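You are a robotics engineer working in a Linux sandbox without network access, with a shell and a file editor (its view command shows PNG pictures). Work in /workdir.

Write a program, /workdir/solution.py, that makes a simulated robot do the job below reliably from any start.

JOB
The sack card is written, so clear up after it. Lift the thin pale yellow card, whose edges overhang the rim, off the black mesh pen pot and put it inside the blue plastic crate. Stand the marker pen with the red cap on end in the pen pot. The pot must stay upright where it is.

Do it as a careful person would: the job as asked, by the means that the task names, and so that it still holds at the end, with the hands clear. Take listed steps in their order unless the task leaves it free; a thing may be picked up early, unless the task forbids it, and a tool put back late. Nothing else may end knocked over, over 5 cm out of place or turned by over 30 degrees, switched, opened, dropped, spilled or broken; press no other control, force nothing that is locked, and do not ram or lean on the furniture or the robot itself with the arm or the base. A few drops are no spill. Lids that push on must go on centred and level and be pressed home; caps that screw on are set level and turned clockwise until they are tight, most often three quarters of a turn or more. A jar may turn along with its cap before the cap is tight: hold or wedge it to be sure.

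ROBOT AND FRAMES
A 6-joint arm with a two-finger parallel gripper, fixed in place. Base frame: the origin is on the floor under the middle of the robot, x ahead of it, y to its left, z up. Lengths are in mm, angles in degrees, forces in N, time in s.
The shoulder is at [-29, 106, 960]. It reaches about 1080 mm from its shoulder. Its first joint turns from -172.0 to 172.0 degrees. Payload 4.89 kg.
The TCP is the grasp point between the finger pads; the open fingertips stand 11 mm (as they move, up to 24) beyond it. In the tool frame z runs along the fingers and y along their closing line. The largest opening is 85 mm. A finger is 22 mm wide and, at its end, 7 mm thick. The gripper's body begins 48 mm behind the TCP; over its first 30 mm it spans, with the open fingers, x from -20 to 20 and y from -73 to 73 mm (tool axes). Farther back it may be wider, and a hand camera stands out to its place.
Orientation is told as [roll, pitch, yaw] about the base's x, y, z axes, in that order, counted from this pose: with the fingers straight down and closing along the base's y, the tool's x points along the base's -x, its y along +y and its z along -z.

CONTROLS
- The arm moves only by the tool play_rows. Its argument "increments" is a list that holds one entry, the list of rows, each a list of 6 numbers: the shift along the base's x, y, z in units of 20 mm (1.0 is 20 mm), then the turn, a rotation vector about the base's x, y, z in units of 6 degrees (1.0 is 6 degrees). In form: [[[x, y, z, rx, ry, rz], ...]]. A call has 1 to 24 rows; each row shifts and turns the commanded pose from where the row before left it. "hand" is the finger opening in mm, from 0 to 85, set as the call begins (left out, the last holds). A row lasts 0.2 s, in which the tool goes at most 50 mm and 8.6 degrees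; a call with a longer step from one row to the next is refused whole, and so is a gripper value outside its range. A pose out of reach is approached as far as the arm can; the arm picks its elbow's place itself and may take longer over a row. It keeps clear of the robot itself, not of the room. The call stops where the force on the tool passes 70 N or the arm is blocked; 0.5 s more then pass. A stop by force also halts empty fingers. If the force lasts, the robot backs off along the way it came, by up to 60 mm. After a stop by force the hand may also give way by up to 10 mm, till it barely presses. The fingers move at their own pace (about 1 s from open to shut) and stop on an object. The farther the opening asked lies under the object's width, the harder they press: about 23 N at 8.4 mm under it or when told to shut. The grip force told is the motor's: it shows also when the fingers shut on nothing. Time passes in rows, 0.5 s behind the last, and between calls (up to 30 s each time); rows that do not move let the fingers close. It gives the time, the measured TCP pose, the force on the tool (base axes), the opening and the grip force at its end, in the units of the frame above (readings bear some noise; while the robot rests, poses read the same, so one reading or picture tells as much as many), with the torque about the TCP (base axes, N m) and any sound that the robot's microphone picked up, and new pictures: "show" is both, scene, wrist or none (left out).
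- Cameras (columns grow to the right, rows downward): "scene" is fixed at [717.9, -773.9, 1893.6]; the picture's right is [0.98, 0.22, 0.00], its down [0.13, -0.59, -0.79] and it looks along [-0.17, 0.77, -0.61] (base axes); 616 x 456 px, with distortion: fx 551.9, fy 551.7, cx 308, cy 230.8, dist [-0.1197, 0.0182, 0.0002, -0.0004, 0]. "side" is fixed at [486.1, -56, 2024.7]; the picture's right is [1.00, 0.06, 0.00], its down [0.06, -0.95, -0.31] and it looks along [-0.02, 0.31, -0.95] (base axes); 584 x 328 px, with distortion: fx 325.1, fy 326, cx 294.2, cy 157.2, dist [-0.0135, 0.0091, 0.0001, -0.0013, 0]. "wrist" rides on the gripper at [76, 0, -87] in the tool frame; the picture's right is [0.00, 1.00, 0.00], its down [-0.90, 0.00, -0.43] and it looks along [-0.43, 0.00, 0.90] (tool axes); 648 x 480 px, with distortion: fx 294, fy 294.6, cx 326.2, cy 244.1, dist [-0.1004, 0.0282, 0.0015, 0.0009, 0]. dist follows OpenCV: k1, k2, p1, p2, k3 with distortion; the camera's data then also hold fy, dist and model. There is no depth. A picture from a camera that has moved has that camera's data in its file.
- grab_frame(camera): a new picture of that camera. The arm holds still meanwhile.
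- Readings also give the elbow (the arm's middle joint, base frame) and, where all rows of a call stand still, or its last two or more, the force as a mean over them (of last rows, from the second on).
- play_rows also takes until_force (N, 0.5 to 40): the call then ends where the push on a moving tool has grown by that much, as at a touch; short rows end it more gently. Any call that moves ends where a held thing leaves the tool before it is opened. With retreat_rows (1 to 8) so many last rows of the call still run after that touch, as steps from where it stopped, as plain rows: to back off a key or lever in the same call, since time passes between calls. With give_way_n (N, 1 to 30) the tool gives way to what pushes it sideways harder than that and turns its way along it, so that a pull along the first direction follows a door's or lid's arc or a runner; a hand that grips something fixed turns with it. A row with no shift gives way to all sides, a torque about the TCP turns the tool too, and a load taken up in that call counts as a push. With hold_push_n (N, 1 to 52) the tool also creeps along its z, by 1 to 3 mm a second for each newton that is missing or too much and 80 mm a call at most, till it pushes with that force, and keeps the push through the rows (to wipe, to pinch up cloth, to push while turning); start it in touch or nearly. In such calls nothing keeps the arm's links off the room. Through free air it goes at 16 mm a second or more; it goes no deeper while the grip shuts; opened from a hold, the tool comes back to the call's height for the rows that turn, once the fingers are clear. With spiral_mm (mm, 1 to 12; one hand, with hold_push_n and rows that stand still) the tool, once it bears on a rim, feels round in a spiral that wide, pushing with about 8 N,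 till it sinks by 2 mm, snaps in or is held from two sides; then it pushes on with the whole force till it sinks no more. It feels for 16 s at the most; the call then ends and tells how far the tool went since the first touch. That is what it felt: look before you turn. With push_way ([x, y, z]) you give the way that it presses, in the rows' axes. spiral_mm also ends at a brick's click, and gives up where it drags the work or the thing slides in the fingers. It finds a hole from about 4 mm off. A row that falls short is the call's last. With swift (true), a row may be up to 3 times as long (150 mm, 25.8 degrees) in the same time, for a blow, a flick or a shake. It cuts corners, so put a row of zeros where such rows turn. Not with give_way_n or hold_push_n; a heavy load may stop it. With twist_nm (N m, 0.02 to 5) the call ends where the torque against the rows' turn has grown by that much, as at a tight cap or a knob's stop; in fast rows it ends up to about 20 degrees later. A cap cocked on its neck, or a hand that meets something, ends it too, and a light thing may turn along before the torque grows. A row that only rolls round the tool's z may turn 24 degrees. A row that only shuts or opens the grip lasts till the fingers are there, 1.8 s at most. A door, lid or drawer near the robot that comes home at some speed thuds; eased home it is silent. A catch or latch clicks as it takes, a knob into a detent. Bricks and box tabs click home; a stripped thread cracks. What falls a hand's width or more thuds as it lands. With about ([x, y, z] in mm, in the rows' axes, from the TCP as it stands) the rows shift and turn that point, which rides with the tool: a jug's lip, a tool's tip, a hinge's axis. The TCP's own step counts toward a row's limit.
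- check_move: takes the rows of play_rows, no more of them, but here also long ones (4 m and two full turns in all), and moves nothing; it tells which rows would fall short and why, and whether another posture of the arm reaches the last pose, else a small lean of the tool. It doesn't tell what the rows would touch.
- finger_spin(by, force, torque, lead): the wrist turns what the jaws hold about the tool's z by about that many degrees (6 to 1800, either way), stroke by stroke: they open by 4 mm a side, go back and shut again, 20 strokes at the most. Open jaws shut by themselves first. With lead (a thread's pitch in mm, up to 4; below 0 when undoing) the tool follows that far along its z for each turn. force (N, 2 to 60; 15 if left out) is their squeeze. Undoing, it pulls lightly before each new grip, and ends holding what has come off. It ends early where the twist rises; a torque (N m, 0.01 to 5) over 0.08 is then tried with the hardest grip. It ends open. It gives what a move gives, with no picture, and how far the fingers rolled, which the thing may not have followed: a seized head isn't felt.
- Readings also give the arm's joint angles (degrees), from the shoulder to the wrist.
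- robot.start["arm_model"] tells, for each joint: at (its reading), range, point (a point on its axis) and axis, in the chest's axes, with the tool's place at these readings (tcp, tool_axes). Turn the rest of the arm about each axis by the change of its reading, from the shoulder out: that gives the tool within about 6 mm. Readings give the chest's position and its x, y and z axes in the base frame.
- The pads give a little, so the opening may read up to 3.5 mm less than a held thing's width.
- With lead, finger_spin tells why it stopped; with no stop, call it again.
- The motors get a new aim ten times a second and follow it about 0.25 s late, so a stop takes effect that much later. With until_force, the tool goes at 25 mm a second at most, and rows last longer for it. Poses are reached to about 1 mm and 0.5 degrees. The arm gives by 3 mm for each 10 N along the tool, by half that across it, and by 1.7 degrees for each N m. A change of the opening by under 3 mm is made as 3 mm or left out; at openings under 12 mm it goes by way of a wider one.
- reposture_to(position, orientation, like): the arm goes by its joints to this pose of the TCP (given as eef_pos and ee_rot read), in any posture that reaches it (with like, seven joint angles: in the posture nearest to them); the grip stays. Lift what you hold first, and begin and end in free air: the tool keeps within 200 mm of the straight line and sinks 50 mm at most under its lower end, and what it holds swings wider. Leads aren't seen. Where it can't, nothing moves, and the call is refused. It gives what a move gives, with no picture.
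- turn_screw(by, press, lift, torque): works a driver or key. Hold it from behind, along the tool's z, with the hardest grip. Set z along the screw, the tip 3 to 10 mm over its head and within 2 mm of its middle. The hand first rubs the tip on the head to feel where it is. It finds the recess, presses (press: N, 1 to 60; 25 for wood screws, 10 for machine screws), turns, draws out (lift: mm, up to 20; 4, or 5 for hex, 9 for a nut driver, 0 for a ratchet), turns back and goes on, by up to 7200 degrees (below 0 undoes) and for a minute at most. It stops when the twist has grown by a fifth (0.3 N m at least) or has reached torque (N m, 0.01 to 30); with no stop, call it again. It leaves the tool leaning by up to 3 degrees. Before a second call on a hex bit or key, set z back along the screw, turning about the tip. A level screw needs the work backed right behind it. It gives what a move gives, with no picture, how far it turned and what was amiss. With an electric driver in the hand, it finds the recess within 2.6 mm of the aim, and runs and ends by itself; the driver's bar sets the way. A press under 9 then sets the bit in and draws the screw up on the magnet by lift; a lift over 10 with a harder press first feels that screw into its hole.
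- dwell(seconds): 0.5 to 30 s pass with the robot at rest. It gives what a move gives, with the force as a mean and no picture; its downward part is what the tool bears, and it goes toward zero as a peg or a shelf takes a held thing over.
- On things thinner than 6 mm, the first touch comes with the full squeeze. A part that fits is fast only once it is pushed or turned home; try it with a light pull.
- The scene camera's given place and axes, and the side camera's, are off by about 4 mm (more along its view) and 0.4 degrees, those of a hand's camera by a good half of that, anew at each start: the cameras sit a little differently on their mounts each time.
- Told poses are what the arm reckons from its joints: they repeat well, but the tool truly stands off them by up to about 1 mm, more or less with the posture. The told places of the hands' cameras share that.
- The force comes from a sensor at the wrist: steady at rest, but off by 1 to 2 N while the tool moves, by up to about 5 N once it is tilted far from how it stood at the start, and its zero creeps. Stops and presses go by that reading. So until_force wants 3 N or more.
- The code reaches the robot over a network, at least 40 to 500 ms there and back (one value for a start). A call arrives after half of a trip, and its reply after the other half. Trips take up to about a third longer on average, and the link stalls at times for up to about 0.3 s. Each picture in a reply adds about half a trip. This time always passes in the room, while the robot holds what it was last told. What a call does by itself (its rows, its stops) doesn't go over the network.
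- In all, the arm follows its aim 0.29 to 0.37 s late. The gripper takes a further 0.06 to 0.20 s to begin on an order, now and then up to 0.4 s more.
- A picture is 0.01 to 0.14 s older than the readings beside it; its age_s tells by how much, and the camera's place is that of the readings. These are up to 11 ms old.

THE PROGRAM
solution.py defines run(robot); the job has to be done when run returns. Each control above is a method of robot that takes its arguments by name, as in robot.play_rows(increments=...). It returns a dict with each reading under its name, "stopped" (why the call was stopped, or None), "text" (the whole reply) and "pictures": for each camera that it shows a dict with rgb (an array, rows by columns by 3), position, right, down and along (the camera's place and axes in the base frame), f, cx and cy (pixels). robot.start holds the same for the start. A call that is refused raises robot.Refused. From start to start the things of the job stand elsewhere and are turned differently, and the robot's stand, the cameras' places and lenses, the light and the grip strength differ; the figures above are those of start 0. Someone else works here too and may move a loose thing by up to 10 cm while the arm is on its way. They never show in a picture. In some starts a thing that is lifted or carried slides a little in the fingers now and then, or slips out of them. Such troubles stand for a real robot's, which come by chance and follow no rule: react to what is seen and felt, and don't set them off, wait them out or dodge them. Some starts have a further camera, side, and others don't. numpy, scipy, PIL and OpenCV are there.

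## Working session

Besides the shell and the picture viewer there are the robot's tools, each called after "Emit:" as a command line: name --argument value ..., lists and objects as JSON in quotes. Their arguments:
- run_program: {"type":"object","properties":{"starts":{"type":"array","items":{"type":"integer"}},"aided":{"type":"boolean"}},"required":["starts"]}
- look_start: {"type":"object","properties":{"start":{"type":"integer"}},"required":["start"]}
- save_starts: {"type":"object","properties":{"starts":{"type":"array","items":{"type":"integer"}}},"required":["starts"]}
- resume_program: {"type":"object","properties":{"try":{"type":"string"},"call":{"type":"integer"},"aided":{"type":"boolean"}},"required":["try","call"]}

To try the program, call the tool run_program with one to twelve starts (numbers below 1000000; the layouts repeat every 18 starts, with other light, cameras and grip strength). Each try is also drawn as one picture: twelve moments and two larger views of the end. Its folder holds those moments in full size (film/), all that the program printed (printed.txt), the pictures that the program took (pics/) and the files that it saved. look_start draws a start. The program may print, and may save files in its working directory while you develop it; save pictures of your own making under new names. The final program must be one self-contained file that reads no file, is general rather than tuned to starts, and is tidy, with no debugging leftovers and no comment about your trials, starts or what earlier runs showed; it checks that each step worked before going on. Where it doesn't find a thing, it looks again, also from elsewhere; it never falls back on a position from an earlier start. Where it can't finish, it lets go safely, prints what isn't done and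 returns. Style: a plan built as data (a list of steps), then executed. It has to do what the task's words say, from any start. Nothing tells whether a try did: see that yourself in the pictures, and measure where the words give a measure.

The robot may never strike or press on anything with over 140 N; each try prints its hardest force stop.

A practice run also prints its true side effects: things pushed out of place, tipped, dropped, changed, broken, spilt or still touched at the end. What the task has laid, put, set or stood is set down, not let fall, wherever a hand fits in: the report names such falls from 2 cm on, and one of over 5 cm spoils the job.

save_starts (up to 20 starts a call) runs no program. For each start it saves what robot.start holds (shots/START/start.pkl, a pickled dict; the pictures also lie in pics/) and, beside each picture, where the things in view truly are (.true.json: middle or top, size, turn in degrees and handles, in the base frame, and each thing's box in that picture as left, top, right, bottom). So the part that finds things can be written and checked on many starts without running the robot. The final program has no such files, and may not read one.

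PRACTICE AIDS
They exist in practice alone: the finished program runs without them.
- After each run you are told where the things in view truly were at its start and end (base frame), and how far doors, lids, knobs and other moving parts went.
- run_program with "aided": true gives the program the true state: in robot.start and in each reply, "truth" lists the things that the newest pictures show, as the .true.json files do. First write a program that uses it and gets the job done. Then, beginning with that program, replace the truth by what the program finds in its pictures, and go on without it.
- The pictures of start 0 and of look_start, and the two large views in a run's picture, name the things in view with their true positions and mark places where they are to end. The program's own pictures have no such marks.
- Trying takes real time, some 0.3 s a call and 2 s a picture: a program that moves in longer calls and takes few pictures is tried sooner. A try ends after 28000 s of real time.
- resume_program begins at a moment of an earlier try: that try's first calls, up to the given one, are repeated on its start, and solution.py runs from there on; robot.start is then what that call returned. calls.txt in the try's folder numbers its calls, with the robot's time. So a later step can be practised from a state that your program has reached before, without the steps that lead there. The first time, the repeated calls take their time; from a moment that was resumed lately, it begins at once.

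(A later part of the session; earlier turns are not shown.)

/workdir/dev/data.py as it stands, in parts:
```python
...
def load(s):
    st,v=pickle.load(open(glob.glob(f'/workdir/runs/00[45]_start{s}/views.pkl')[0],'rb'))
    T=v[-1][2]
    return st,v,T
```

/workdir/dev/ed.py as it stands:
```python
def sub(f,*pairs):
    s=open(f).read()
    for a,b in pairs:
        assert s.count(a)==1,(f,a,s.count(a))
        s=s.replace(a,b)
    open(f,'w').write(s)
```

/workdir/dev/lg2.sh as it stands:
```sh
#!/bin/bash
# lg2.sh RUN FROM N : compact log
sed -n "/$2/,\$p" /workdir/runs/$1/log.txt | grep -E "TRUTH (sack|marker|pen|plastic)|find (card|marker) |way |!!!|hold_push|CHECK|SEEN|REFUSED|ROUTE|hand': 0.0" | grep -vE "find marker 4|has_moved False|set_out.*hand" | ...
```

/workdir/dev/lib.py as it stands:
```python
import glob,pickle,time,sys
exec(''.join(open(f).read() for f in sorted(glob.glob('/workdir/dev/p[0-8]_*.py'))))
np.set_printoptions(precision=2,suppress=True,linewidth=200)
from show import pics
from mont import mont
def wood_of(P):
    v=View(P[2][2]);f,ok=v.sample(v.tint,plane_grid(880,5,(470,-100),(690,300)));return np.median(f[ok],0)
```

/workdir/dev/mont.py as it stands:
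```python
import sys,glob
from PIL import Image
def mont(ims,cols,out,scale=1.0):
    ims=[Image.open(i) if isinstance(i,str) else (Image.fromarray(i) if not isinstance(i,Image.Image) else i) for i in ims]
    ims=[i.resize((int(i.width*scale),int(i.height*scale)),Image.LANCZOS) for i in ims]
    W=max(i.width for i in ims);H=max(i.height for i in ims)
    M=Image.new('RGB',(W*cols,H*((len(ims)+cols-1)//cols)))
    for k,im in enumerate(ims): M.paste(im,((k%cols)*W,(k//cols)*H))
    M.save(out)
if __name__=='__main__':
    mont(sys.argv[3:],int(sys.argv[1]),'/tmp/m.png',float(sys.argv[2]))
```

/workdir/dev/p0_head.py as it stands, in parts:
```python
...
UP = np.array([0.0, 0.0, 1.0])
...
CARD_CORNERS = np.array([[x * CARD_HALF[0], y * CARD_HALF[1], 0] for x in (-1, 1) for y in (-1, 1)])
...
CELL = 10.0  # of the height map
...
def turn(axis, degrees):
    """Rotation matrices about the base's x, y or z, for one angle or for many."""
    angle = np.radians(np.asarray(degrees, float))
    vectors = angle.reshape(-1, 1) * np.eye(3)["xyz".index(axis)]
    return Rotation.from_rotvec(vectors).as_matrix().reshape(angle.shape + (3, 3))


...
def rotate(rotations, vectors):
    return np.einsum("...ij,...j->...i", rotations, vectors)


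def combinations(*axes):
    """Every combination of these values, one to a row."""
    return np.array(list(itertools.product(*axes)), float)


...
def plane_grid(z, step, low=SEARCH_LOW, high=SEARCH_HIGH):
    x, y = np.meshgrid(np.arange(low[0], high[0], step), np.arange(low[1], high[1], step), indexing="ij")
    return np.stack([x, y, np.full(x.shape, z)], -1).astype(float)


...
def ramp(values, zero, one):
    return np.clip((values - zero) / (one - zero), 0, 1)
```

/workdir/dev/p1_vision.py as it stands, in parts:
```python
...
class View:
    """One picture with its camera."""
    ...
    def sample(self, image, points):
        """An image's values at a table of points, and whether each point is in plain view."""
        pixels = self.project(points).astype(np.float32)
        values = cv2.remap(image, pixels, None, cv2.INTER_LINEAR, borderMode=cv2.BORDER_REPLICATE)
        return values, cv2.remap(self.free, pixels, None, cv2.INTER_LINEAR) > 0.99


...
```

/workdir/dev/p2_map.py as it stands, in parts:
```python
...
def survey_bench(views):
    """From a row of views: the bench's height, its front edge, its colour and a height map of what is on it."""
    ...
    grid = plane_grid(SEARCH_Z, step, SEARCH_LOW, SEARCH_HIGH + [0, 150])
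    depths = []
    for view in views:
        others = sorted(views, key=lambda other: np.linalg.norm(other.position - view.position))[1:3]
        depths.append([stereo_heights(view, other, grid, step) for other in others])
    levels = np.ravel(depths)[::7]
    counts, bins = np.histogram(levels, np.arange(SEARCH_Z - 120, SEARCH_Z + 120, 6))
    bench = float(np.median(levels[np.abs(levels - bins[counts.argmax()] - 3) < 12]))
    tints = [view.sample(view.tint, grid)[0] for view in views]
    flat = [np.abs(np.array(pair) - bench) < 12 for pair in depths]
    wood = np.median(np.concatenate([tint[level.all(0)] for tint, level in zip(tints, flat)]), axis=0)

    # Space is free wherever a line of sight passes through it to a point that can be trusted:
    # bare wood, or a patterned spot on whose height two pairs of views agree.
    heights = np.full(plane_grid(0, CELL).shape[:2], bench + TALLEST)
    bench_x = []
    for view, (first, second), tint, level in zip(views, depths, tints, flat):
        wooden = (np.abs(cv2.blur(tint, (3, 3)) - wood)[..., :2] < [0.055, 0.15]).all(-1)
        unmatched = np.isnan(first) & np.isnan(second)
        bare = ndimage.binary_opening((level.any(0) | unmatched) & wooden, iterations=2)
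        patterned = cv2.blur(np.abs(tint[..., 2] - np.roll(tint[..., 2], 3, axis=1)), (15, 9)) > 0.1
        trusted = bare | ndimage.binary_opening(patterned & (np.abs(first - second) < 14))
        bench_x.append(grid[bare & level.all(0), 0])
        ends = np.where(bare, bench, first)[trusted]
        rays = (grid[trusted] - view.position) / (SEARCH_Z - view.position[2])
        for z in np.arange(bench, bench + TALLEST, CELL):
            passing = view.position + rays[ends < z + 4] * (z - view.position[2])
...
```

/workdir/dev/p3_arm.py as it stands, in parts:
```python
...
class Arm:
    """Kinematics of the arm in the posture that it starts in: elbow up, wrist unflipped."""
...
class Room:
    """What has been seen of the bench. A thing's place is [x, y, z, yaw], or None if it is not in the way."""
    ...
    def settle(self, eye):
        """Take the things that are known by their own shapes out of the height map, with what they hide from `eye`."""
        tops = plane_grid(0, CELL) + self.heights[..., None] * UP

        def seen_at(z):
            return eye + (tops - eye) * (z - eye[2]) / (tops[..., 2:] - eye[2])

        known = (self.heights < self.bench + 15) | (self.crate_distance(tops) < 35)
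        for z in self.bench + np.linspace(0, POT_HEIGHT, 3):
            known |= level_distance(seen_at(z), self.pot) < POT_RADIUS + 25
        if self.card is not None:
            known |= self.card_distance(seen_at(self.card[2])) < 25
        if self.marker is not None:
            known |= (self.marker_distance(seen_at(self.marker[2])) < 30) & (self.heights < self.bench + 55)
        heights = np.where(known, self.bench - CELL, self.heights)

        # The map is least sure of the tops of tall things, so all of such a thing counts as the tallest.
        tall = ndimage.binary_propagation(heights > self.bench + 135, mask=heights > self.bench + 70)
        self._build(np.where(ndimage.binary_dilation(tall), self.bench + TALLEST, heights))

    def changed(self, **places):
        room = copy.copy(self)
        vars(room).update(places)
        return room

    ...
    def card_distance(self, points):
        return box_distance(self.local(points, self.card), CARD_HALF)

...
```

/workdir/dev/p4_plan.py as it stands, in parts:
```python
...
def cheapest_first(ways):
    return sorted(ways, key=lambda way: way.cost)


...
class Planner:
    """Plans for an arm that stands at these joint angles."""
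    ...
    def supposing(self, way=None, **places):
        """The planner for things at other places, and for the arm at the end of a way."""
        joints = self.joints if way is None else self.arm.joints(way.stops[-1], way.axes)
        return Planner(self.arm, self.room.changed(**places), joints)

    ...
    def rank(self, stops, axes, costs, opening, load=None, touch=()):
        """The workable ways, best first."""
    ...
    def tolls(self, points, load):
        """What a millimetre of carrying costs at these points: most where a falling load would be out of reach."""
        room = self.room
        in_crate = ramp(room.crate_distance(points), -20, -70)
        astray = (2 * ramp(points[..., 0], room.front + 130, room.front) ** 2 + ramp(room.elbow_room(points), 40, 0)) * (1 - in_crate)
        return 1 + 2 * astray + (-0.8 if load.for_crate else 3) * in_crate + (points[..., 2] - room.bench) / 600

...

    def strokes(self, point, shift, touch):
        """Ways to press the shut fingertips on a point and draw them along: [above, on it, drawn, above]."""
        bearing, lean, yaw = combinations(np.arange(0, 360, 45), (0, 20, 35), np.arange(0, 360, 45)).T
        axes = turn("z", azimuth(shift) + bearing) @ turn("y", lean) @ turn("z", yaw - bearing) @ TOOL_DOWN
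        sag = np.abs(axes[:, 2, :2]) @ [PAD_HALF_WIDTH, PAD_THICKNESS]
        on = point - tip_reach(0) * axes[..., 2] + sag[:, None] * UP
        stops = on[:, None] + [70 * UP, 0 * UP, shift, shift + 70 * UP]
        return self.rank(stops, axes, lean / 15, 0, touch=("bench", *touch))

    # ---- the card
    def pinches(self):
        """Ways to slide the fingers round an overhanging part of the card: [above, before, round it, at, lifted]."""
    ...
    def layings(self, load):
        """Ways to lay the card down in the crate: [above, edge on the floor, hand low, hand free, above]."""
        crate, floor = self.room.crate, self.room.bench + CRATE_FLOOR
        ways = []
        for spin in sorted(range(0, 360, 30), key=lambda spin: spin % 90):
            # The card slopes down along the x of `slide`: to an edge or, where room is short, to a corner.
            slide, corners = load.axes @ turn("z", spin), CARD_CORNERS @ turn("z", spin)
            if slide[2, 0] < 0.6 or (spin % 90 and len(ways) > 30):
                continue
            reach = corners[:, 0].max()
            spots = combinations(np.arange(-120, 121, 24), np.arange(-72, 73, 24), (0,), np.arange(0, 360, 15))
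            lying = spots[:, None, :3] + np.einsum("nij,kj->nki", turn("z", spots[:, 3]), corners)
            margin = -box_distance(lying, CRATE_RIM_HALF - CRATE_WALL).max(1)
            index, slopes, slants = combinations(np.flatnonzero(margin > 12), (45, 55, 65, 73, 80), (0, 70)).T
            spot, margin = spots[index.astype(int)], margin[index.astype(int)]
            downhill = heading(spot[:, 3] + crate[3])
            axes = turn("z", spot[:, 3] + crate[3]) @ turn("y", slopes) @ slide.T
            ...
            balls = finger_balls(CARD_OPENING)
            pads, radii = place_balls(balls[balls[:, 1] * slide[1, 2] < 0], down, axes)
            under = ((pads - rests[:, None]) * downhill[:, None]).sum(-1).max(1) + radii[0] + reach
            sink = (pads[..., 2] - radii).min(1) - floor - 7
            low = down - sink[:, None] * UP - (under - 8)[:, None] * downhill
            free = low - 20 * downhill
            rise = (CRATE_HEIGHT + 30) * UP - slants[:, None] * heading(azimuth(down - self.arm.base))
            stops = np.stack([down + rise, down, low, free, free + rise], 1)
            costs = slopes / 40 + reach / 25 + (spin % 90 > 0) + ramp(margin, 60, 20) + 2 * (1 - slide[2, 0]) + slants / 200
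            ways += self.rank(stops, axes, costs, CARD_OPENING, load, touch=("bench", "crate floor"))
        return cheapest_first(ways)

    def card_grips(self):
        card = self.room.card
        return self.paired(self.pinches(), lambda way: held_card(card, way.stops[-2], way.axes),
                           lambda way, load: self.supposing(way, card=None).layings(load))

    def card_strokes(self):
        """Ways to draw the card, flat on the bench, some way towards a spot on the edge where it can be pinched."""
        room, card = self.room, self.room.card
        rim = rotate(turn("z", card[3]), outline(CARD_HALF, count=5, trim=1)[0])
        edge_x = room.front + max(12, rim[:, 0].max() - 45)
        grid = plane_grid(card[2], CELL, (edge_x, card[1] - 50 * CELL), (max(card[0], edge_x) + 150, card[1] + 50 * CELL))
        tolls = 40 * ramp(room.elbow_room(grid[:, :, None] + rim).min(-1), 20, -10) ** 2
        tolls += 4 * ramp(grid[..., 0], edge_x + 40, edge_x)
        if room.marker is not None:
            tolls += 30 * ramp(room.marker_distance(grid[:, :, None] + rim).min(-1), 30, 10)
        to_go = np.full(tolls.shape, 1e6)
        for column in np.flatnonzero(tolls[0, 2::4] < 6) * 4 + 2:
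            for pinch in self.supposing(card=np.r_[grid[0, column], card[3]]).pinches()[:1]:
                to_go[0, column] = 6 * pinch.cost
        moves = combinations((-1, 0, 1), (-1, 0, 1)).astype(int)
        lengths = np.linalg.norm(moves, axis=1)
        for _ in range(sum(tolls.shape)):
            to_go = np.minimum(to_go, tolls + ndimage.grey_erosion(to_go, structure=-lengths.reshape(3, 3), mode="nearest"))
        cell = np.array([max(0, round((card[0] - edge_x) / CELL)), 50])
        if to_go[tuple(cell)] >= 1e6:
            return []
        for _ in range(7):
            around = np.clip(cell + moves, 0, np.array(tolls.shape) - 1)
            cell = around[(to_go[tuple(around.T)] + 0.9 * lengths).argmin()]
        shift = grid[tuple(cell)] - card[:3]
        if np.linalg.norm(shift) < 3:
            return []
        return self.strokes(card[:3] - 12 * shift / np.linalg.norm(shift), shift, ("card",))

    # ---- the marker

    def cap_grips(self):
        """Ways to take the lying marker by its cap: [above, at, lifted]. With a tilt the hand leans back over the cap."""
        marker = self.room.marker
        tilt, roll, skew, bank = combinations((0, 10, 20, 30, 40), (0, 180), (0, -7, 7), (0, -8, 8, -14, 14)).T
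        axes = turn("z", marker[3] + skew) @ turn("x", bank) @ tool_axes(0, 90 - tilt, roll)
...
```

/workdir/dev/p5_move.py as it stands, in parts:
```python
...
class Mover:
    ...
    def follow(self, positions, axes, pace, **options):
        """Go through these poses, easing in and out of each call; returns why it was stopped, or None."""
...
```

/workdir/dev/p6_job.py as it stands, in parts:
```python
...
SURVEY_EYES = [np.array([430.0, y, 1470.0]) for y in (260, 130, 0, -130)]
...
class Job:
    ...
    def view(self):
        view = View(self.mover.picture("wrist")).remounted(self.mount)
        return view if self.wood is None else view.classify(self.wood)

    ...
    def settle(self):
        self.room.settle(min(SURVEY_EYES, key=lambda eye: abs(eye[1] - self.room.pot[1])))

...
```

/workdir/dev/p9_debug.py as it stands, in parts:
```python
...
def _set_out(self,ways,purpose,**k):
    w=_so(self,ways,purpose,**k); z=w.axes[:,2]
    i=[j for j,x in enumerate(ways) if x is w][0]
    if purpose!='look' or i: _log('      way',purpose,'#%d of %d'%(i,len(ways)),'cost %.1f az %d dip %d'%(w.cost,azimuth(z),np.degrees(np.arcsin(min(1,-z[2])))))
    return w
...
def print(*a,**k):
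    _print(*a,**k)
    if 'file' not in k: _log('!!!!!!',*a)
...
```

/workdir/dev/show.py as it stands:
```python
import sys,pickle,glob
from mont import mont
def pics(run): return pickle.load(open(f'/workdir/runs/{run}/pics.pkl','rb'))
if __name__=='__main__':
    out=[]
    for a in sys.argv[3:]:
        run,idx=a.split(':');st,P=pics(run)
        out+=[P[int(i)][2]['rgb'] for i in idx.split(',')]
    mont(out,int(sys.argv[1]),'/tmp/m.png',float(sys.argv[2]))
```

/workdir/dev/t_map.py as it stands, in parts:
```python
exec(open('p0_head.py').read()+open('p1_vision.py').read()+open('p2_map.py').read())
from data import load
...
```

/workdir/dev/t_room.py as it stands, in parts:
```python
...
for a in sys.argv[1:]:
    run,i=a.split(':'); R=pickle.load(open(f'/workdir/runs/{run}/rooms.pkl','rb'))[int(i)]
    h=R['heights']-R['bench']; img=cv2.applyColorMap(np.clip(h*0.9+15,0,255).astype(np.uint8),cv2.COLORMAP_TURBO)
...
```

View /tmp/m.png

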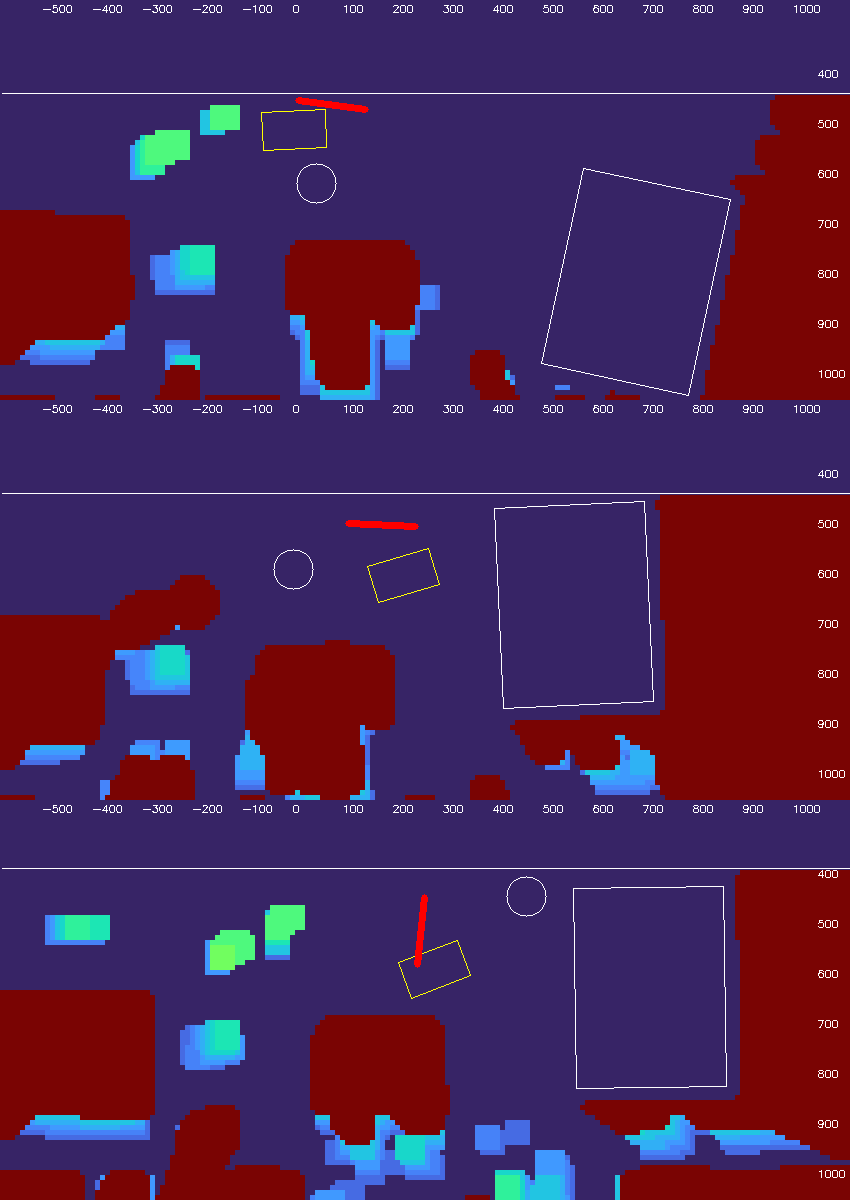

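```bash
cd /workdir/dev; grep -n "pic .*survey" ../runs/019_start11/log.txt | head -12 | cut -c1-80; python3 show.py 2 1 019_start11:16,17,18,19
```

```text
6:      pic 0 wrist find_card:1280/survey:1247
8:      pic 1 wrist find_card:1280/survey:1247
10:      pic 2 wrist find_card:1280/survey:1247
12:      pic 3 wrist find_card:1280/survey:1247
13:      pic 4 scene find_card:1280/survey:1251
14:      pic 5 side find_card:1280/survey:1251
17:      pic 6 wrist find_card:1280/survey:1253
67:      pic 17 wrist find_card:1280/survey:1247
69:      pic 18 wrist find_card:1280/survey:1247
71:      pic 19 wrist find_card:1280/survey:1247
73:      pic 20 wrist find_card:1280/survey:1247
74:      pic 21 scene find_card:1280/survey:1251
```

View /tmp/m.png

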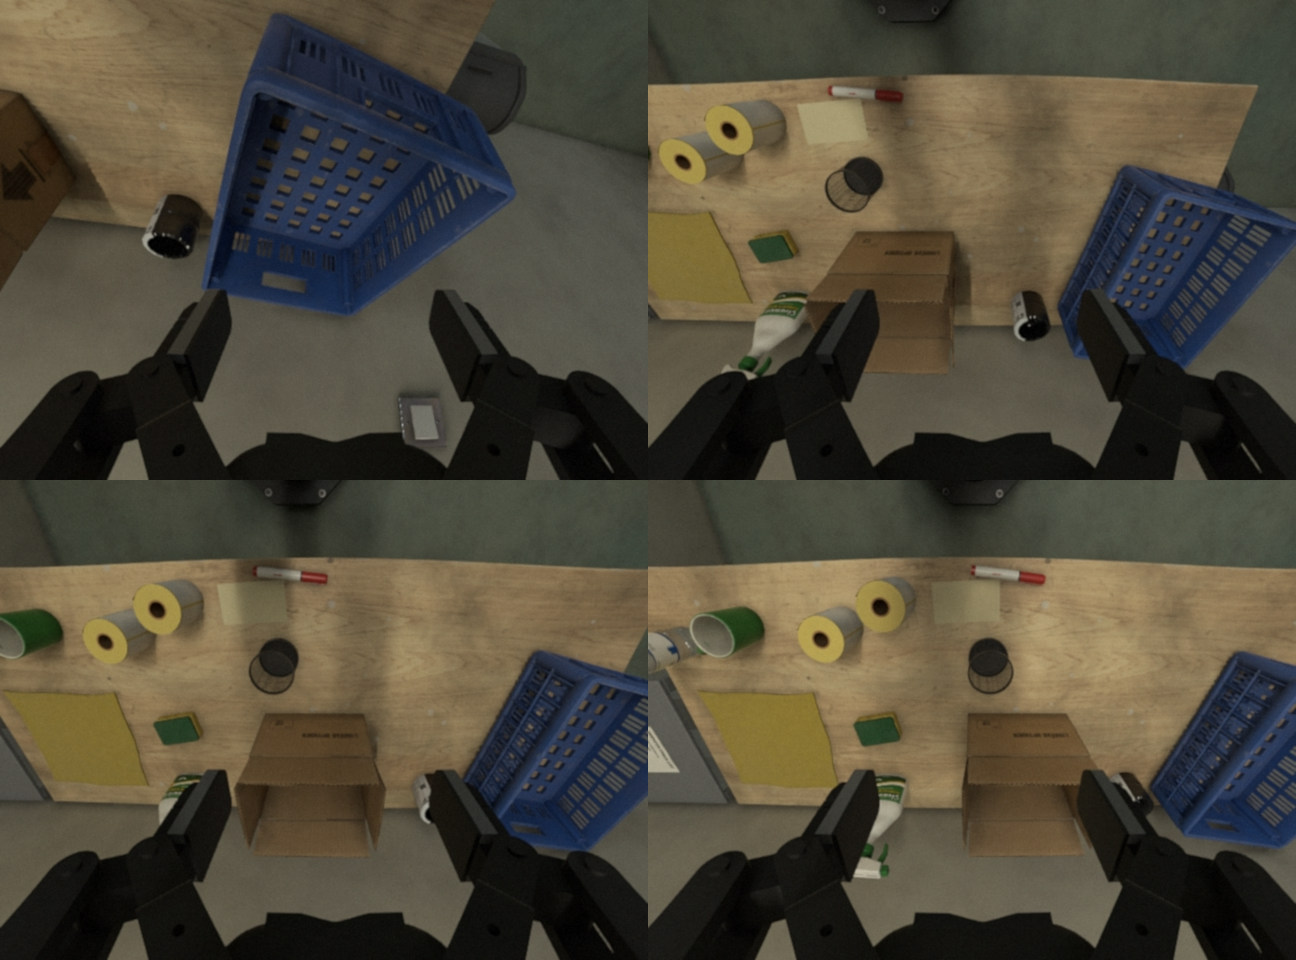

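```bash
cd /workdir/dev; cat ed.py; python3 - <<'EOF'
from ed import sub
sub('p2_map.py',
('''    tints = [view.sample(view.tint, grid)[0] for view in views]
''','''    tints, seen = zip(*(view.sample(view.tint, grid) for view in views))
'''),
('''    for view, (first, second), tint, level in zip(views, depths, tints, flat):
        wooden = (np.abs(cv2.blur(tint, (3, 3)) - wood)[..., :2] < [0.055, 0.15]).all(-1)
''','''    for view, (first, second), tint, visible, level in zip(views, depths, tints, seen, flat):
        wooden = visible & (np.abs(cv2.blur(tint, (3, 3)) - wood)[..., :2] < [0.055, 0.15]).all(-1)
'''))
EOF
cat t_plan.py; cat t_map2.py | head -40
```

```text
def sub(f,*pairs):
    s=open(f).read()
    for a,b in pairs:
        assert s.count(a)==1,(f,a,s.count(a))
        s=s.replace(a,b)
    open(f,'w').write(s)
from lib import *
from data import load
import os
np.set_printoptions(precision=0,suppress=True,linewidth=200)
M=pickle.load(open('maps.pkl','rb'))
def setup(s):
    st,v,T=load(s);b,front,h=M[s];room=Room(880.,front,h-b+880)
    pl=lambda n,z:np.r_[T[n]['centre'][:2],z,T[n]['yaw']]
    room.crate=pl('plastic crate',880);room.pot=pl('pen pot',880);room.card=pl('sack card',978)
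    m=pl('marker pen',889);m[:3]+=44.5*heading(m[3]);m[3]+=180;room.marker=m
    room.settle(np.array([430,np.clip(room.pot[1],-130,260),1470.]))
    return Planner(Arm(st),room,np.array([10,10,80,88,90,-10.])),room,st
def desc(P,w,op,load=None,touch=()):
    z=w.axes[:,2];q=P.arm.joints(w.stops,np.broadcast_to(w.axes,(len(w.stops),3,3)))
    return 'c%.1f az%d dip%d g%d s%d'%(w.cost,azimuth(z),np.degrees(np.arcsin(min(1,-z[2]))),P.gap(q,op,load,touch).min(),P.arm.slack(q).min())
def rt(P,w,op,load=None):
    path=next(P.routes(P.arm.joints(w.stops[0],w.axes),op,load),None)
    if path is None: return 'NOROUTE'
    p,a=P.arm.pose(path);L=leg_lengths(p,a);c=p+a@(load.balls[:,:3].mean(0) if load else np.zeros(3))
    return '(len%d out%d z%d g%d)'%(L.sum(),(L*(P.room.crate_distance(c[1:])>-40)).sum(),c[:,2].max(),P.gap(path,op,load).min())
if __name__=='__main__':
 for s in [18+int(a) for a in sys.argv[1:]] or range(18,36):
    P,room,st=setup(s);t0=time.time();o=[s-18]
    W=P.card_grips();o+=['PINCH']
    if W:
        w=W[0];h=held_card(room.card,w.stops[3],w.axes);Q=P.supposing(w,card=None);L=Q.layings(h)
        o+=[desc(P,w,44,None,('card','pot')),rt(P,w,85),'LAY',len(L),desc(Q,L[0],44,h,('bench','crate floor')),'slope%d'%np.degrees(np.arccos(abs(L[0].axes[2,1]))),rt(Q,L[0],0,h)]
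    room.card=None
    G=P.marker_grips();o+=['\n    GRIP']
    if G:
        w=G[0];h=held_marker(room.marker,w.stops[1],w.axes);Q=P.supposing(w,marker=None);S=Q.standings(h)
        o+=[desc(P,w,34,None,('bench','marker')),'STAND',len(S),desc(Q,S[0],34,h,('pot','bench')),rt(Q,S[0],20,h)]
    else:
        S=P.marker_strokes();o+=['STROKE',len(S)]+([desc(P,S[0],0,None,('bench','marker')),S[0].stops[2]-S[0].stops[1]] if S else [])
    print(*o,round(time.time()-t0,1))
from lib import *
out=[]
for run,k in (('008_start8',0),('008_start14',2),('008_start13',2),('008_start11',0)):
    st,P=pics(run);S=[p for p in P if p[0].startswith('survey') and '/view' in p[0]]
    V=[View(p[2]) for p in S[4*k:4*k+4]]
    b,front,w,h=survey_bench(V);print(run,b,front)
    im=cv2.resize(cv2.applyColorMap(np.clip((h-850)/320*255,0,255).astype(np.uint8),cv2.COLORMAP_TURBO)[...,::-1],None,fx=4,fy=4,interpolation=cv2.INTER_NEAREST)
    bx={'8':(692,150),'14':(792,100),'13':(692,150),'11':(742,100)}[run.split('start')[1]]
    px=lambda x,y:(int((y+600)/10*4+2),int((x-250)/10*4+2))
    cv2.rectangle(im,px(bx[0]-4,bx[1]-120),px(bx[0]+175,bx[1]+120),(255,255,255),1)
    out.append(im)
mont(out,2,'/tmp/m.png')
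```

```bash
cd /workdir/dev; cat > t_map3.py <<'EOF'
from lib import *
out=[]
for run in sys.argv[1:]:
    st,P=pics(run)
    V=[View(p[2]) for p in P[:4]]
    b,front,w,h=survey_bench(V);print(run,b,front)
    R=pickle.load(open(f'/workdir/runs/{run}/rooms.pkl','rb'))[0]
    room=Room(b,front,h).changed(**{k:R[k] for k in('pot','crate','card','marker')}); room.settle(min(SURVEY_EYES,key=lambda e:abs(e[1]-room.pot[1])))
    for hh in (R['heights'],room.heights):
        out.append(cv2.resize(cv2.applyColorMap(np.clip((hh-850)/320*255,0,255).astype(np.uint8),cv2.COLORMAP_TURBO)[...,::-1],None,fx=3,fy=3,interpolation=cv2.INTER_NEAREST))
mont(out,2,'/tmp/m.png')
EOF
python3 t_map3.py 019_start11 019_start1 019_start6 019_start14 019_start16
```

```text
019_start11 880.0 432.0
019_start1 880.284124843464 432.0
019_start6 882.2450532724506 380.0
019_start14 880.0 480.0
019_start16 880.0 386.0
```

View /tmp/m.png

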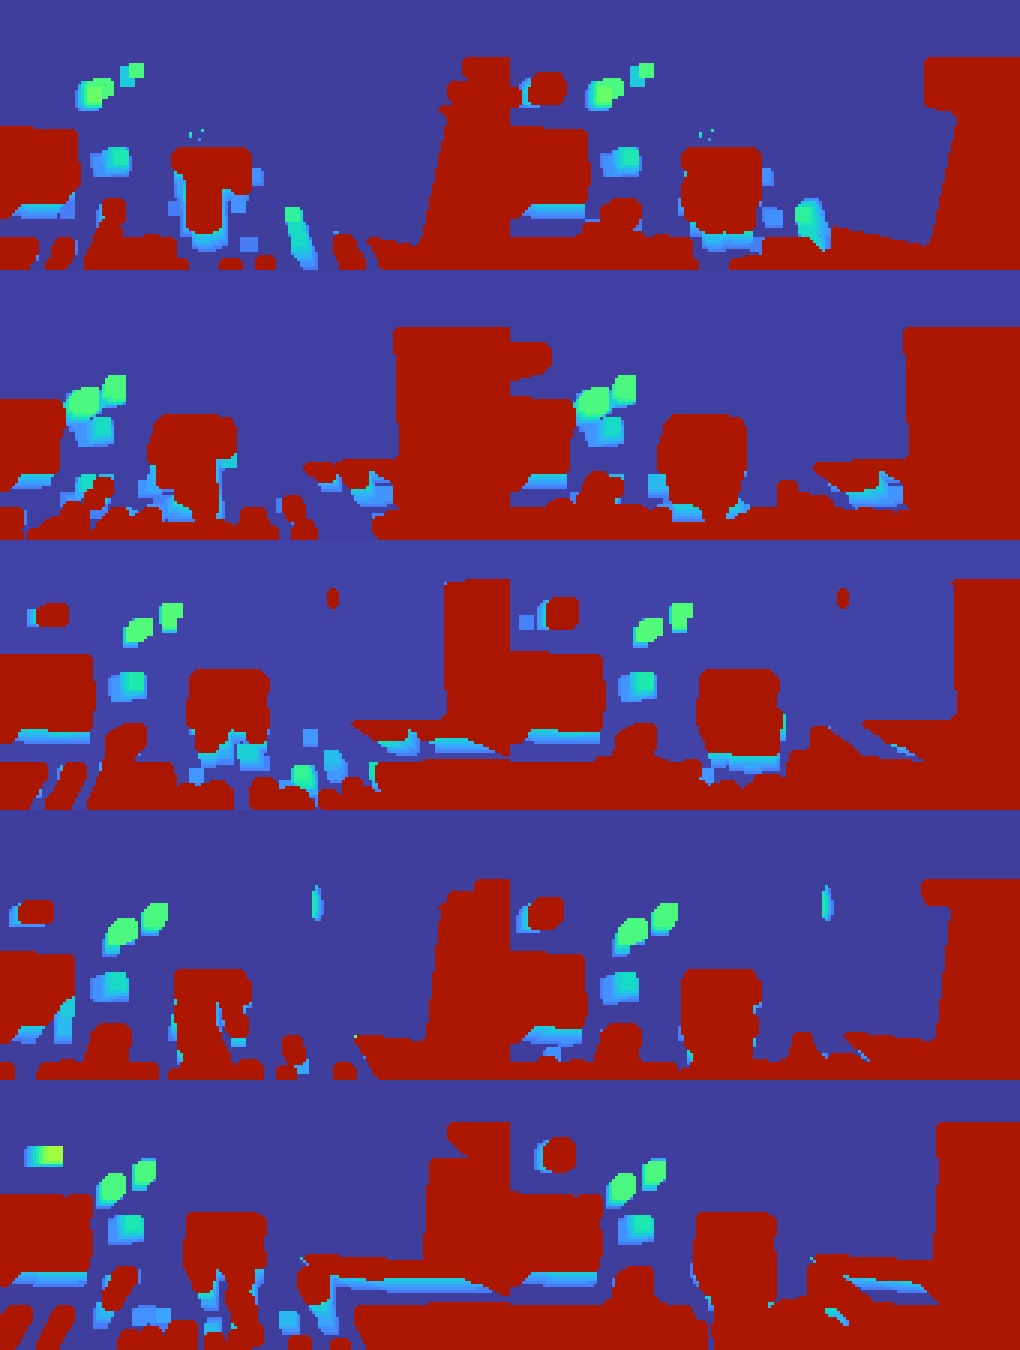

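```bash
cd /workdir/dev; python3 - <<'EOF'
from ed import sub
sub('p3_arm.py',
('''        tops = plane_grid(0, CELL) + self.heights[..., None] * UP

        def seen_at(z):
            return eye + (tops - eye) * (z - eye[2]) / (tops[..., 2:] - eye[2])
''','''        tops = plane_grid(0, CELL) + self.heights[..., None] * UP

        def seen_at(z, points=tops):
            return eye + (points - eye) * (z - eye[2]) / (points[..., 2:] - eye[2])
'''),
('''            known |= self.card_distance(seen_at(self.card[2])) < 25
''','''            known |= self.card_distance(seen_at(self.card[2])) < 25
            in_view = self.card_distance(seen_at(self.card[2], plane_grid(self.bench, CELL))) > 25
            known = ~ndimage.binary_propagation(in_view & ~known, mask=~known)
'''))
sub('p4_plan.py',
('''        for spin in sorted(range(0, 360, 30), key=lambda spin: spin % 90):
            # The card slopes down along the x of `slide`: to an edge or, where room is short, to a corner.
            slide, corners = load.axes @ turn("z", spin), CARD_CORNERS @ turn("z", spin)
            if slide[2, 0] < 0.6 or (spin % 90 and len(ways) > 30):
''','''        for spin in (0, 90, 180, 270):
            # The card slopes down to one of its edges, along the x of `slide`.
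            slide, corners = load.axes @ turn("z", spin), CARD_CORNERS @ turn("z", spin)
            if slide[2, 0] < 0.6:
'''),
(''' + (spin % 90 > 0) + ramp(margin''',''' + ramp(margin'''))
EOF
python3 t_map3.py 019_start11 019_start6 019_start14 >/dev/null; cp /tmp/m.png /tmp/m1.png
./lg2.sh 019_start1 'TEST DROP' 200 | tail -22; echo; ./lg2.sh 019_start6 'TEST DROP' 14; python3 t_room.py 019_start1:-1 019_start6:-1
```

```text
 CHECK card_area 0.0 
 CHECK card_area 0.0 
 CHECK card_area 0.0 
 find card 4 None
 find card 4 [676.2 -8.7 879.9 104.7] score 0.93
 find card 1 [675.5 -8.4 879.9 105. ] score 0.80
!!!!!! make sure that the card overhangs: there is no room to draw
 CHECK card_area 0.0 
 CHECK card_area 0.0 
 CHECK card_area 0.0 
 find card 4 None
 find card 4 [676.2 -9. 879.9 105.1] score 0.93
 find card 1 [675.6 -8.1 879.9 105.1] score 0.78
!!!!!! make sure that the card overhangs: there is no room to draw
 CHECK card_area 0.0 
 CHECK card_area 0.0 
 CHECK card_area 0.0 
 find card 4 None
 find card 4 [676. -8.9 879.9 105. ] score 0.94
 find card 1 [675.1 -8.1 879.9 105. ] score 0.81
!!!!!! make sure that the card overhangs: there is no room to draw
!!!!!! NOT done: put the card inside the crate

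!!!!!! lay the card down: TEST DROP at [ 476.9 492.1 1373.8]
 CHECK card_area 0.0 
 CHECK card_area 0.0 
 CHECK card_area 0.0 
 find card 4 None
 find card 4 [584.3 265.2 880.4 110.5] score 0.61
 find card 1 [587.8 266. 880.4 111.3] score 0.85
!!!!!! make sure that the card overhangs: there is no room to draw
 CHECK card_area 0.0 
 CHECK card_area 0.0 
 CHECK card_area 0.0 
 find card 4 None
 find card 4 None
 find card 1 None
```

View /tmp/m1.png

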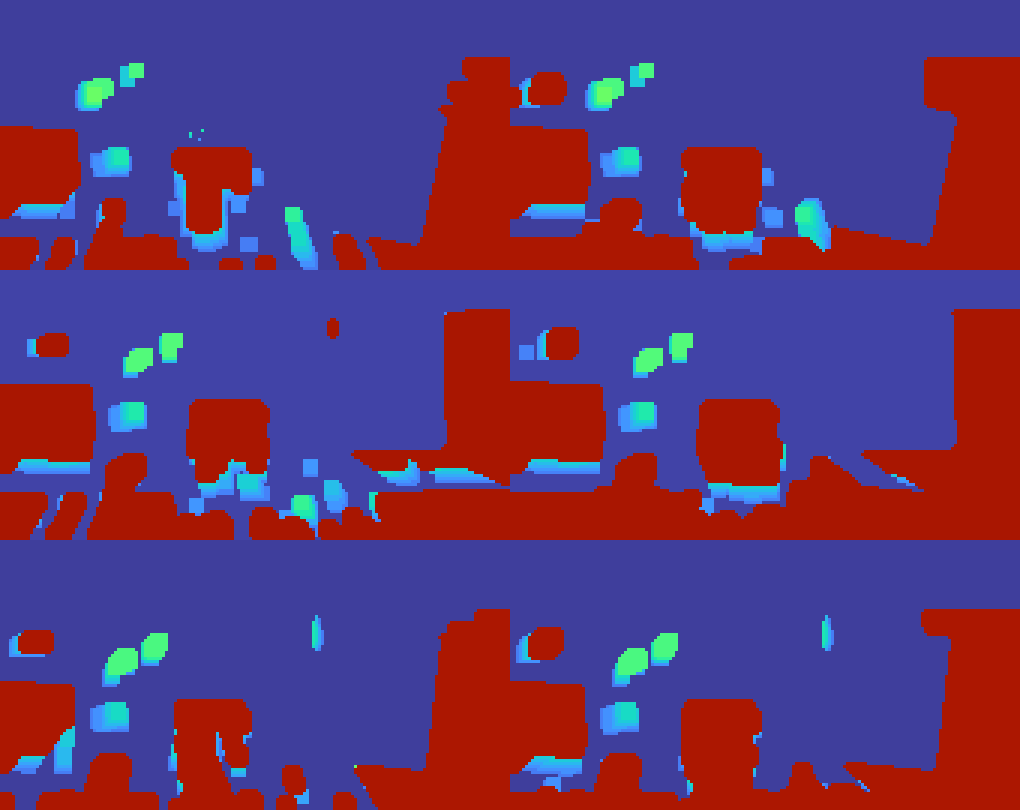

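```bash
cd /workdir/dev; python3 - <<'EOF'
from ed import sub
sub('p4_plan.py',
('''    def strokes(self, point, shift, touch):
        """Ways to press the shut fingertips on a point and draw them along: [above, on it, drawn, above]."""
''','''    def strokes(self, point, shift, touch, cost=0.0):
        """Ways to press the shut fingertips on a point and draw them along: [above, on it, drawn, above]."""
'''),
('''        return self.rank(stops, axes, lean / 15, 0, touch=("bench", *touch))
''','''        return self.rank(stops, axes, cost + lean / 15, 0, touch=("bench", *touch))
'''),
('''        for _ in range(7):
            around = np.clip(cell + moves, 0, np.array(tolls.shape) - 1)
            cell = around[(to_go[tuple(around.T)] + 0.9 * lengths).argmin()]
        shift = grid[tuple(cell)] - card[:3]
        if np.linalg.norm(shift) < 3:
            return []
        return self.strokes(card[:3] - 12 * shift / np.linalg.norm(shift), shift, ("card",))
''','''        for _ in range(7):
            around = np.clip(cell + moves, 0, np.array(tolls.shape) - 1)
            cell = around[(to_go[tuple(around.T)] + 0.9 * lengths).argmin()]
        shift = grid[tuple(cell)] - card[:3]
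        if np.linalg.norm(shift) < 3:
            return []

        # The card turns least when it is pressed on the line that its middle is to follow.
        ahead, ways = shift / np.linalg.norm(shift), []
        for offset in rotate(turn("z", card[3]), combinations((0, -22, 22, -44, 44), (0, -20, 20), (0,))):
            cost = np.linalg.norm(np.cross(offset, ahead)) / 8 + abs(offset @ ahead + 12) / 15
            ways += self.strokes(card[:3] + offset, shift, ("card",), cost)[:3]
        return cheapest_first(ways)
'''))
EOF
cat > t_str.py <<'EOF'
from lib import *
for a in sys.argv[1:]:
    run,i=a.split(':'); st,_=pics(run); R=pickle.load(open(f'/workdir/runs/{run}/rooms.pkl','rb'))[int(i)]
    room=Room(R['bench'],R['front'],R['heights']).changed(**{k:R[k] for k in('pot','crate','card','marker')})
    print(a,'card',room.card,'pot',room.pot,'marker',room.marker,room.front)
    P=Planner(Arm(st),room,np.array([10,10,80,88,90,-10.]))
    for k in range(14):
        t=time.time()
        if P.card_grips(): print('  grip'); break
        W=P.card_strokes()
        if not W: print('  none'); break
        w=W[0]; print('  ',len(W),'cost %.1f'%w.cost,'at',w.stops[1][:2]-room.card[:2],'to',(room.card[:3]+w.stops[2]-w.stops[1])[:2],'%.1fs'%(time.time()-t))
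        room.card=room.card+np.r_[w.stops[2]-w.stops[1],0]
EOF
python3 t_str.py 019_start1:-1 019_start6:1 019_start11:1
```

```text
019_start1:-1 card [676.    -8.91 879.9  104.99] pot [584.28 -16.15 879.9    0.  ] marker [493.06 115.56 888.9   86.96] 432.0
   2 cost 9.7 at [-17.26 -13.2 ] to [694.   -78.91] 6.8s
   4 cost 8.6 at [-8.29  0.  ] to [ 634.   -138.91] 8.1s
   12 cost 8.4 at [-38.91  16.08] to [ 564.   -208.91] 9.2s
   42 cost 3.9 at [-8.29  0.  ] to [ 494.   -208.91] 10.7s
   45 cost 1.2 at [0. 0.] to [ 444.   -208.91] 11.2s
  grip
019_start6:1 card [584.31 265.16 880.39 110.51] pot [439.23 448.45 880.39   0.  ] marker [463.88 242.5  889.39 353.97] 382.0
   18 cost 6.6 at [18.73  7.01] to [594.84 195.16] 2.5s
   32 cost 2.9 at [0. 0.] to [594.84 125.16] 3.4s
   45 cost 1.2 at [0. 0.] to [524.84 115.16] 4.4s
   45 cost 1.0 at [0. 0.] to [454.84 115.16] 4.8s
   45 cost 1.0 at [0. 0.] to [394.84 115.16] 4.9s
  grip
019_start11:1 card [506.22 -15.56 879.96  92.66] pot [613.41  28.16 879.96   0.  ] marker [461.69 104.   888.96 262.9 ] 432.0
   45 cost 3.9 at [0. 0.] to [554.   -85.56] 9.1s
   45 cost 3.5 at [8.21 1.17] to [ 564.   -155.56] 9.4s
  none
```

```bash
cd /workdir/dev; for f in exp1 exp2 exp3 exp4 exp5; do echo "== $f"; head -c 500 $f.py; echo; done; python3 - <<'EOF'
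import json,glob
t=json.load(open(glob.glob('/workdir/shots/18/**/*wrist*.true.json',recursive=True)[0]))
for x in (t if isinstance(t,list) else t.get('things',t)): print({k:v for k,v in x.items() if k not in('box',)})
EOF
```

```text
== exp1
def run(robot):
    A=Arm(robot)
    out=[];allt={}
    def view(name,c,az,lean):
        p,R=view_pose(c,az,lean);q=ik(p,R,1)
        if q is None: print('no ik',name);return
        st=A.joints(q,show='wrist')
        out.append((name,st['pictures']['wrist'],dict(A.truth),st['eef_pos'],st['ee_rot']))
    for y in [-130,0,130,260]: view('survey',[430,y,1470],0,5)
    c=np.array(A.truth['plastic crate']['centre']);az=np.degrees(np.arctan2(c[1],c[0]-60));d=np.array([np.cos(np.radians(az)),np.sin(
== exp2
def run(robot):
    A=Arm(robot);np.set_printoptions(precision=1,suppress=True)
    def rep(n):
        s=A.st;print(n,s['clock'],A.p,s['gripper_width'],s['gripper_force'],s['ft_force'],s['stopped'],[ (t['name'][:6],t['centre'],t.get('yaw'),t.get('tilt'),t.get('foot_top_z')) for t in s.get('truth') or [] if t['name'] in('sack card','pen pot')])
    T=A.truth['sack card'];c=np.array(T['centre']);a=np.radians(T['yaw']+180)
    u=np.array([np.cos(a),np.sin(a),0]);v=np.cross(UP,u)
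    R=tool(np.degr
== exp3

def _run(robot):
    job=Job(robot); job.survey(); job.measure_card(); m=job.mover; room=job.room
    def press(point,axes,opening,shift,force,turn_by=0):
        tip=np.array(point,float)-tip_reach(opening)*axes[:,2]
        job.travel(tip+60*UP,axes,opening); m.line(tip+10*UP,axes,10); m.feel(tip-12*UP,axes)
        job.view()
        m.follow([m.position+shift],[turn('z',turn_by)@axes],6,hold_push_n=force,push_way=[0,0,-1])
        _log(m.reply['text'].replace('\n','|'))
        m.line(m.pos
== exp4

def _run(robot):
    job=Job(robot); job.find_card(); job.measure_card(); 
    try: job.take_card(); job.lay_card()
    except Setback: job.recover()
    job.find_marker(); m=job.mover; room=job.room
    job.free_marker()
    Planner.marker_grips=lambda self:[w for w in self.cap_grips() if w.axes[2,2]<-0.999]
    for i in range(9):
        try:
            job.free_marker(); place=room.marker.copy(); job.take_marker()
            way,op=job.taken_by
            print(i,'held; dip %.0f'%np.degre
== exp5

def _run(robot):
    job=Job(robot); m=job.mover; job.room=Room(880.,382.,np.full(plane_grid(0,CELL).shape[:2],870.)).changed(pot=np.array([440,453,880.,0]))
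    mouth=job.room.pot[:3]+98*UP
    for t in (45,-45):
        way=job.planner.viewpoints(mouth,330,azimuth(mouth-job.arm.base)+t,30)[0]
        goal=job.arm.joints(way.stops[0],way.axes); path=job.planner.route(goal,85); p,a=job.arm.pose(path)
        print(way.stops[0],path[::10],job.planner.gap(path,85)[::5],job.arm.limits.T)
        qTraceback (most recent call last):
  File "<stdin>", line 2, in <module>
IndexError: list index out of range
```

```bash
cd /workdir/dev; cat > t_str2.py <<'EOF'
from lib import *
run='019_start11'; st,PP=pics(run); R=pickle.load(open(f'/workdir/runs/{run}/rooms.pkl','rb'))[1]
b,front,w,h=survey_bench([View(p[2]) for p in PP[17:21]])
room=Room(R['bench'],R['front'],h).changed(**{k:R[k] for k in('pot','crate','card','marker')}); room.settle(SURVEY_EYES[2])
P=Planner(Arm(st),room,np.array([10,10,80,88,90,-10.]))
for k in range(14):
    t=time.time()
    if P.card_grips(): print('  grip'); break
    W=P.card_strokes()
    if not W: print('  none'); break
    w=W[0]; print('  ',len(W),'cost %.1f'%w.cost,'at',w.stops[1][:2]-room.card[:2],'to',(room.card[:3]+w.stops[2]-w.stops[1])[:2],'%.1fs'%(time.time()-t))
    room.card=room.card+np.r_[w.stops[2]-w.stops[1],0]
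for y in range(-400,500,40):
    p=P.supposing(card=np.r_[444,y,880,92.]).pinches(); print(y,len(p),p and round(p[0].cost,1),end=' | ')
EOF
python3 t_str2.py
```

```text
   45 cost 3.9 at [0. 0.] to [564.   -85.56] 5.3s
   45 cost 3.4 at [ 3.71 -7.41] to [ 594.   -145.56] 5.0s
  none
-400 2627 3.0 | -360 2239 3.0 | -320 1998 3.0 | -280 1855 3.0 | -240 1745 3.0 | -200 1541 3.0 | -160 1271 3.0 | -120 1001 3.6 | -80 782 3.5 | -40 609 3.4 | 0 506 3.5 | 40 451 4.3 | 80 446 4.0 | 120 491 3.8 | 160 566 3.4 | 200 733 3.4 | 240 981 3.4 | 280 1281 3.4 | 320 1596 3.4 | 360 1885 3.3 | 400 2202 3.0 | 440 2448 2.9 | 480 2488 2.9 | 
```

```bash
cd /workdir/dev; cat >> t_str2.py <<'EOF'
print()
_s=Planner.strokes
def s(self,p,shift,*a):
    r=_s(self,p,shift,*a); print(p[:2],shift[:2],len(r),end=';'); return r
Planner.strokes=s
P.card_strokes()
h=room.heights-room.bench
for x in range(430,800,20): print(x,' '.join('%3d'%max(0,h[(x-250)//10,(y+600)//10]) for y in range(-420,100,20)))
EOF
python3 t_str2.py | tail -20
```

```text
-400 2627 3.0 | -360 2239 3.0 | -320 1998 3.0 | -280 1855 3.0 | -240 1745 3.0 | -200 1541 3.0 | -160 1271 3.0 | -120 1001 3.6 | -80 782 3.5 | -40 609 3.4 | 0 506 3.5 | 40 451 4.3 | 80 446 4.0 | 120 491 3.8 | 160 566 3.4 | 200 733 3.4 | 240 981 3.4 | 280 1281 3.4 | 320 1596 3.4 | 360 1885 3.3 | 400 2202 3.0 | 440 2448 2.9 | 480 2488 2.9 | 
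[ 594.   -145.56] [-70. -70.] 0;[ 613.98 -144.63] [-70. -70.] 0;[ 574.02 -146.49] [-70. -70.] 0;[ 595.02 -167.54] [-70. -70.] 0;[ 615.   -166.61] [-70. -70.] 0;[ 575.04 -168.47] [-70. -70.] 0;[ 592.98 -123.59] [-70. -70.] 0;[ 612.96 -122.66] [-70. -70.] 0;[ 573.   -124.51] [-70. -70.] 0;[ 596.04 -189.52] [-70. -70.] 0;[ 616.02 -188.59] [-70. -70.] 0;[ 576.06 -190.44] [-70. -70.] 0;[ 591.96 -101.61] [-70. -70.] 0;[ 611.94 -100.68] [-70. -70.] 0;[ 571.98 -102.54] [-70. -70.] 0;430   0   0   0   0   0   0   0   0   0   0   0   0   0   0   0   0   0   0   0   0   0   0   0   0   0   0
450   0   0   0   0   0   0   0   0   0   0   0   0   0   0   0   0   0   0   0   0   0   0   0   0   0   0
470   0   0   0   0   0   0   0   0   0   0   0  59  99  99  99  39   0   0   0   0   0   0   0   0   0   0
490   0   0   0   0   0   0   0   0   0   0   0  59  99  99  99  39   0   0   0   0   0   0   0   0   0   0
510   0   0   0   0   0   0   0  99  99  99   0  59  99  99  99  39   0   0   0   0   0   0   0   0   0   0
530   0   0   0   0   0  89  99  99  99  99   0  59  59  59   0   0   0   0   0   0   0   0   0   0   0   0
550   0   0   0   0  39  89  99  99  99  99   0   0   0   0   0   0   0   0   0   0   0   0   0   0   0   0
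570   0   0   0   0  39  89  99  99   0   0   0   0   0   0   0   0   0   0   0   0   0   0   0   0   0   0
590   0   0   0   0  39  89  89  89   0   0   0   0   0   0   0   0   0   0   0   0   0   0   0   0   0   0
610   0   0   0   0  29  29  29   0   0   0   0   0   0   0   0   0   0   0   0   0   0   0   0   0   0   0
630   0   0   0   0   0   0   0   0   0   0   0   0   0   0   0   0   0   0   0   0   0   0   0   0   0   0
650   0   0   0   0   0   0   0   0   0   0   0   0   0   0   0   0   0   0   0   0   0   0   0   0   0   0
670   0   0   0   0   0   0   0   0   0   0   0   0   0   0   0   0   0   0   0   0   0   0   0   0   0   0
690 270 270 270 270   0   0   0   0   0   0   0   0   0   0   0   0   0   0   0   0   0   0   0   0   0   0
710 270 270 270 270   0   0   0   0   0   0   0   0   0   0   0   0   0   0   0   0   0   0   0   0   0   0
730 270 270 270 270   0   0   0   0   0   0   0   0   0   0   0   0   0   0   0   0   0   0   0   0   0   0
750 270 270 270 270   0   0   0   0  29  59  79  79  79   0   0   0   0   0   0   0 270 270 270 270 270 270
770 270 270 270 270   0   0  19  29  29  59  79  79  79   0   0   0   0   0   0   0 270 270 270 270 270 270
790 270 270 270 270 270   0  19  29  29  59  79  79  79   0   0   0   0   0   0   0 270 270 270 270 270 270
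```

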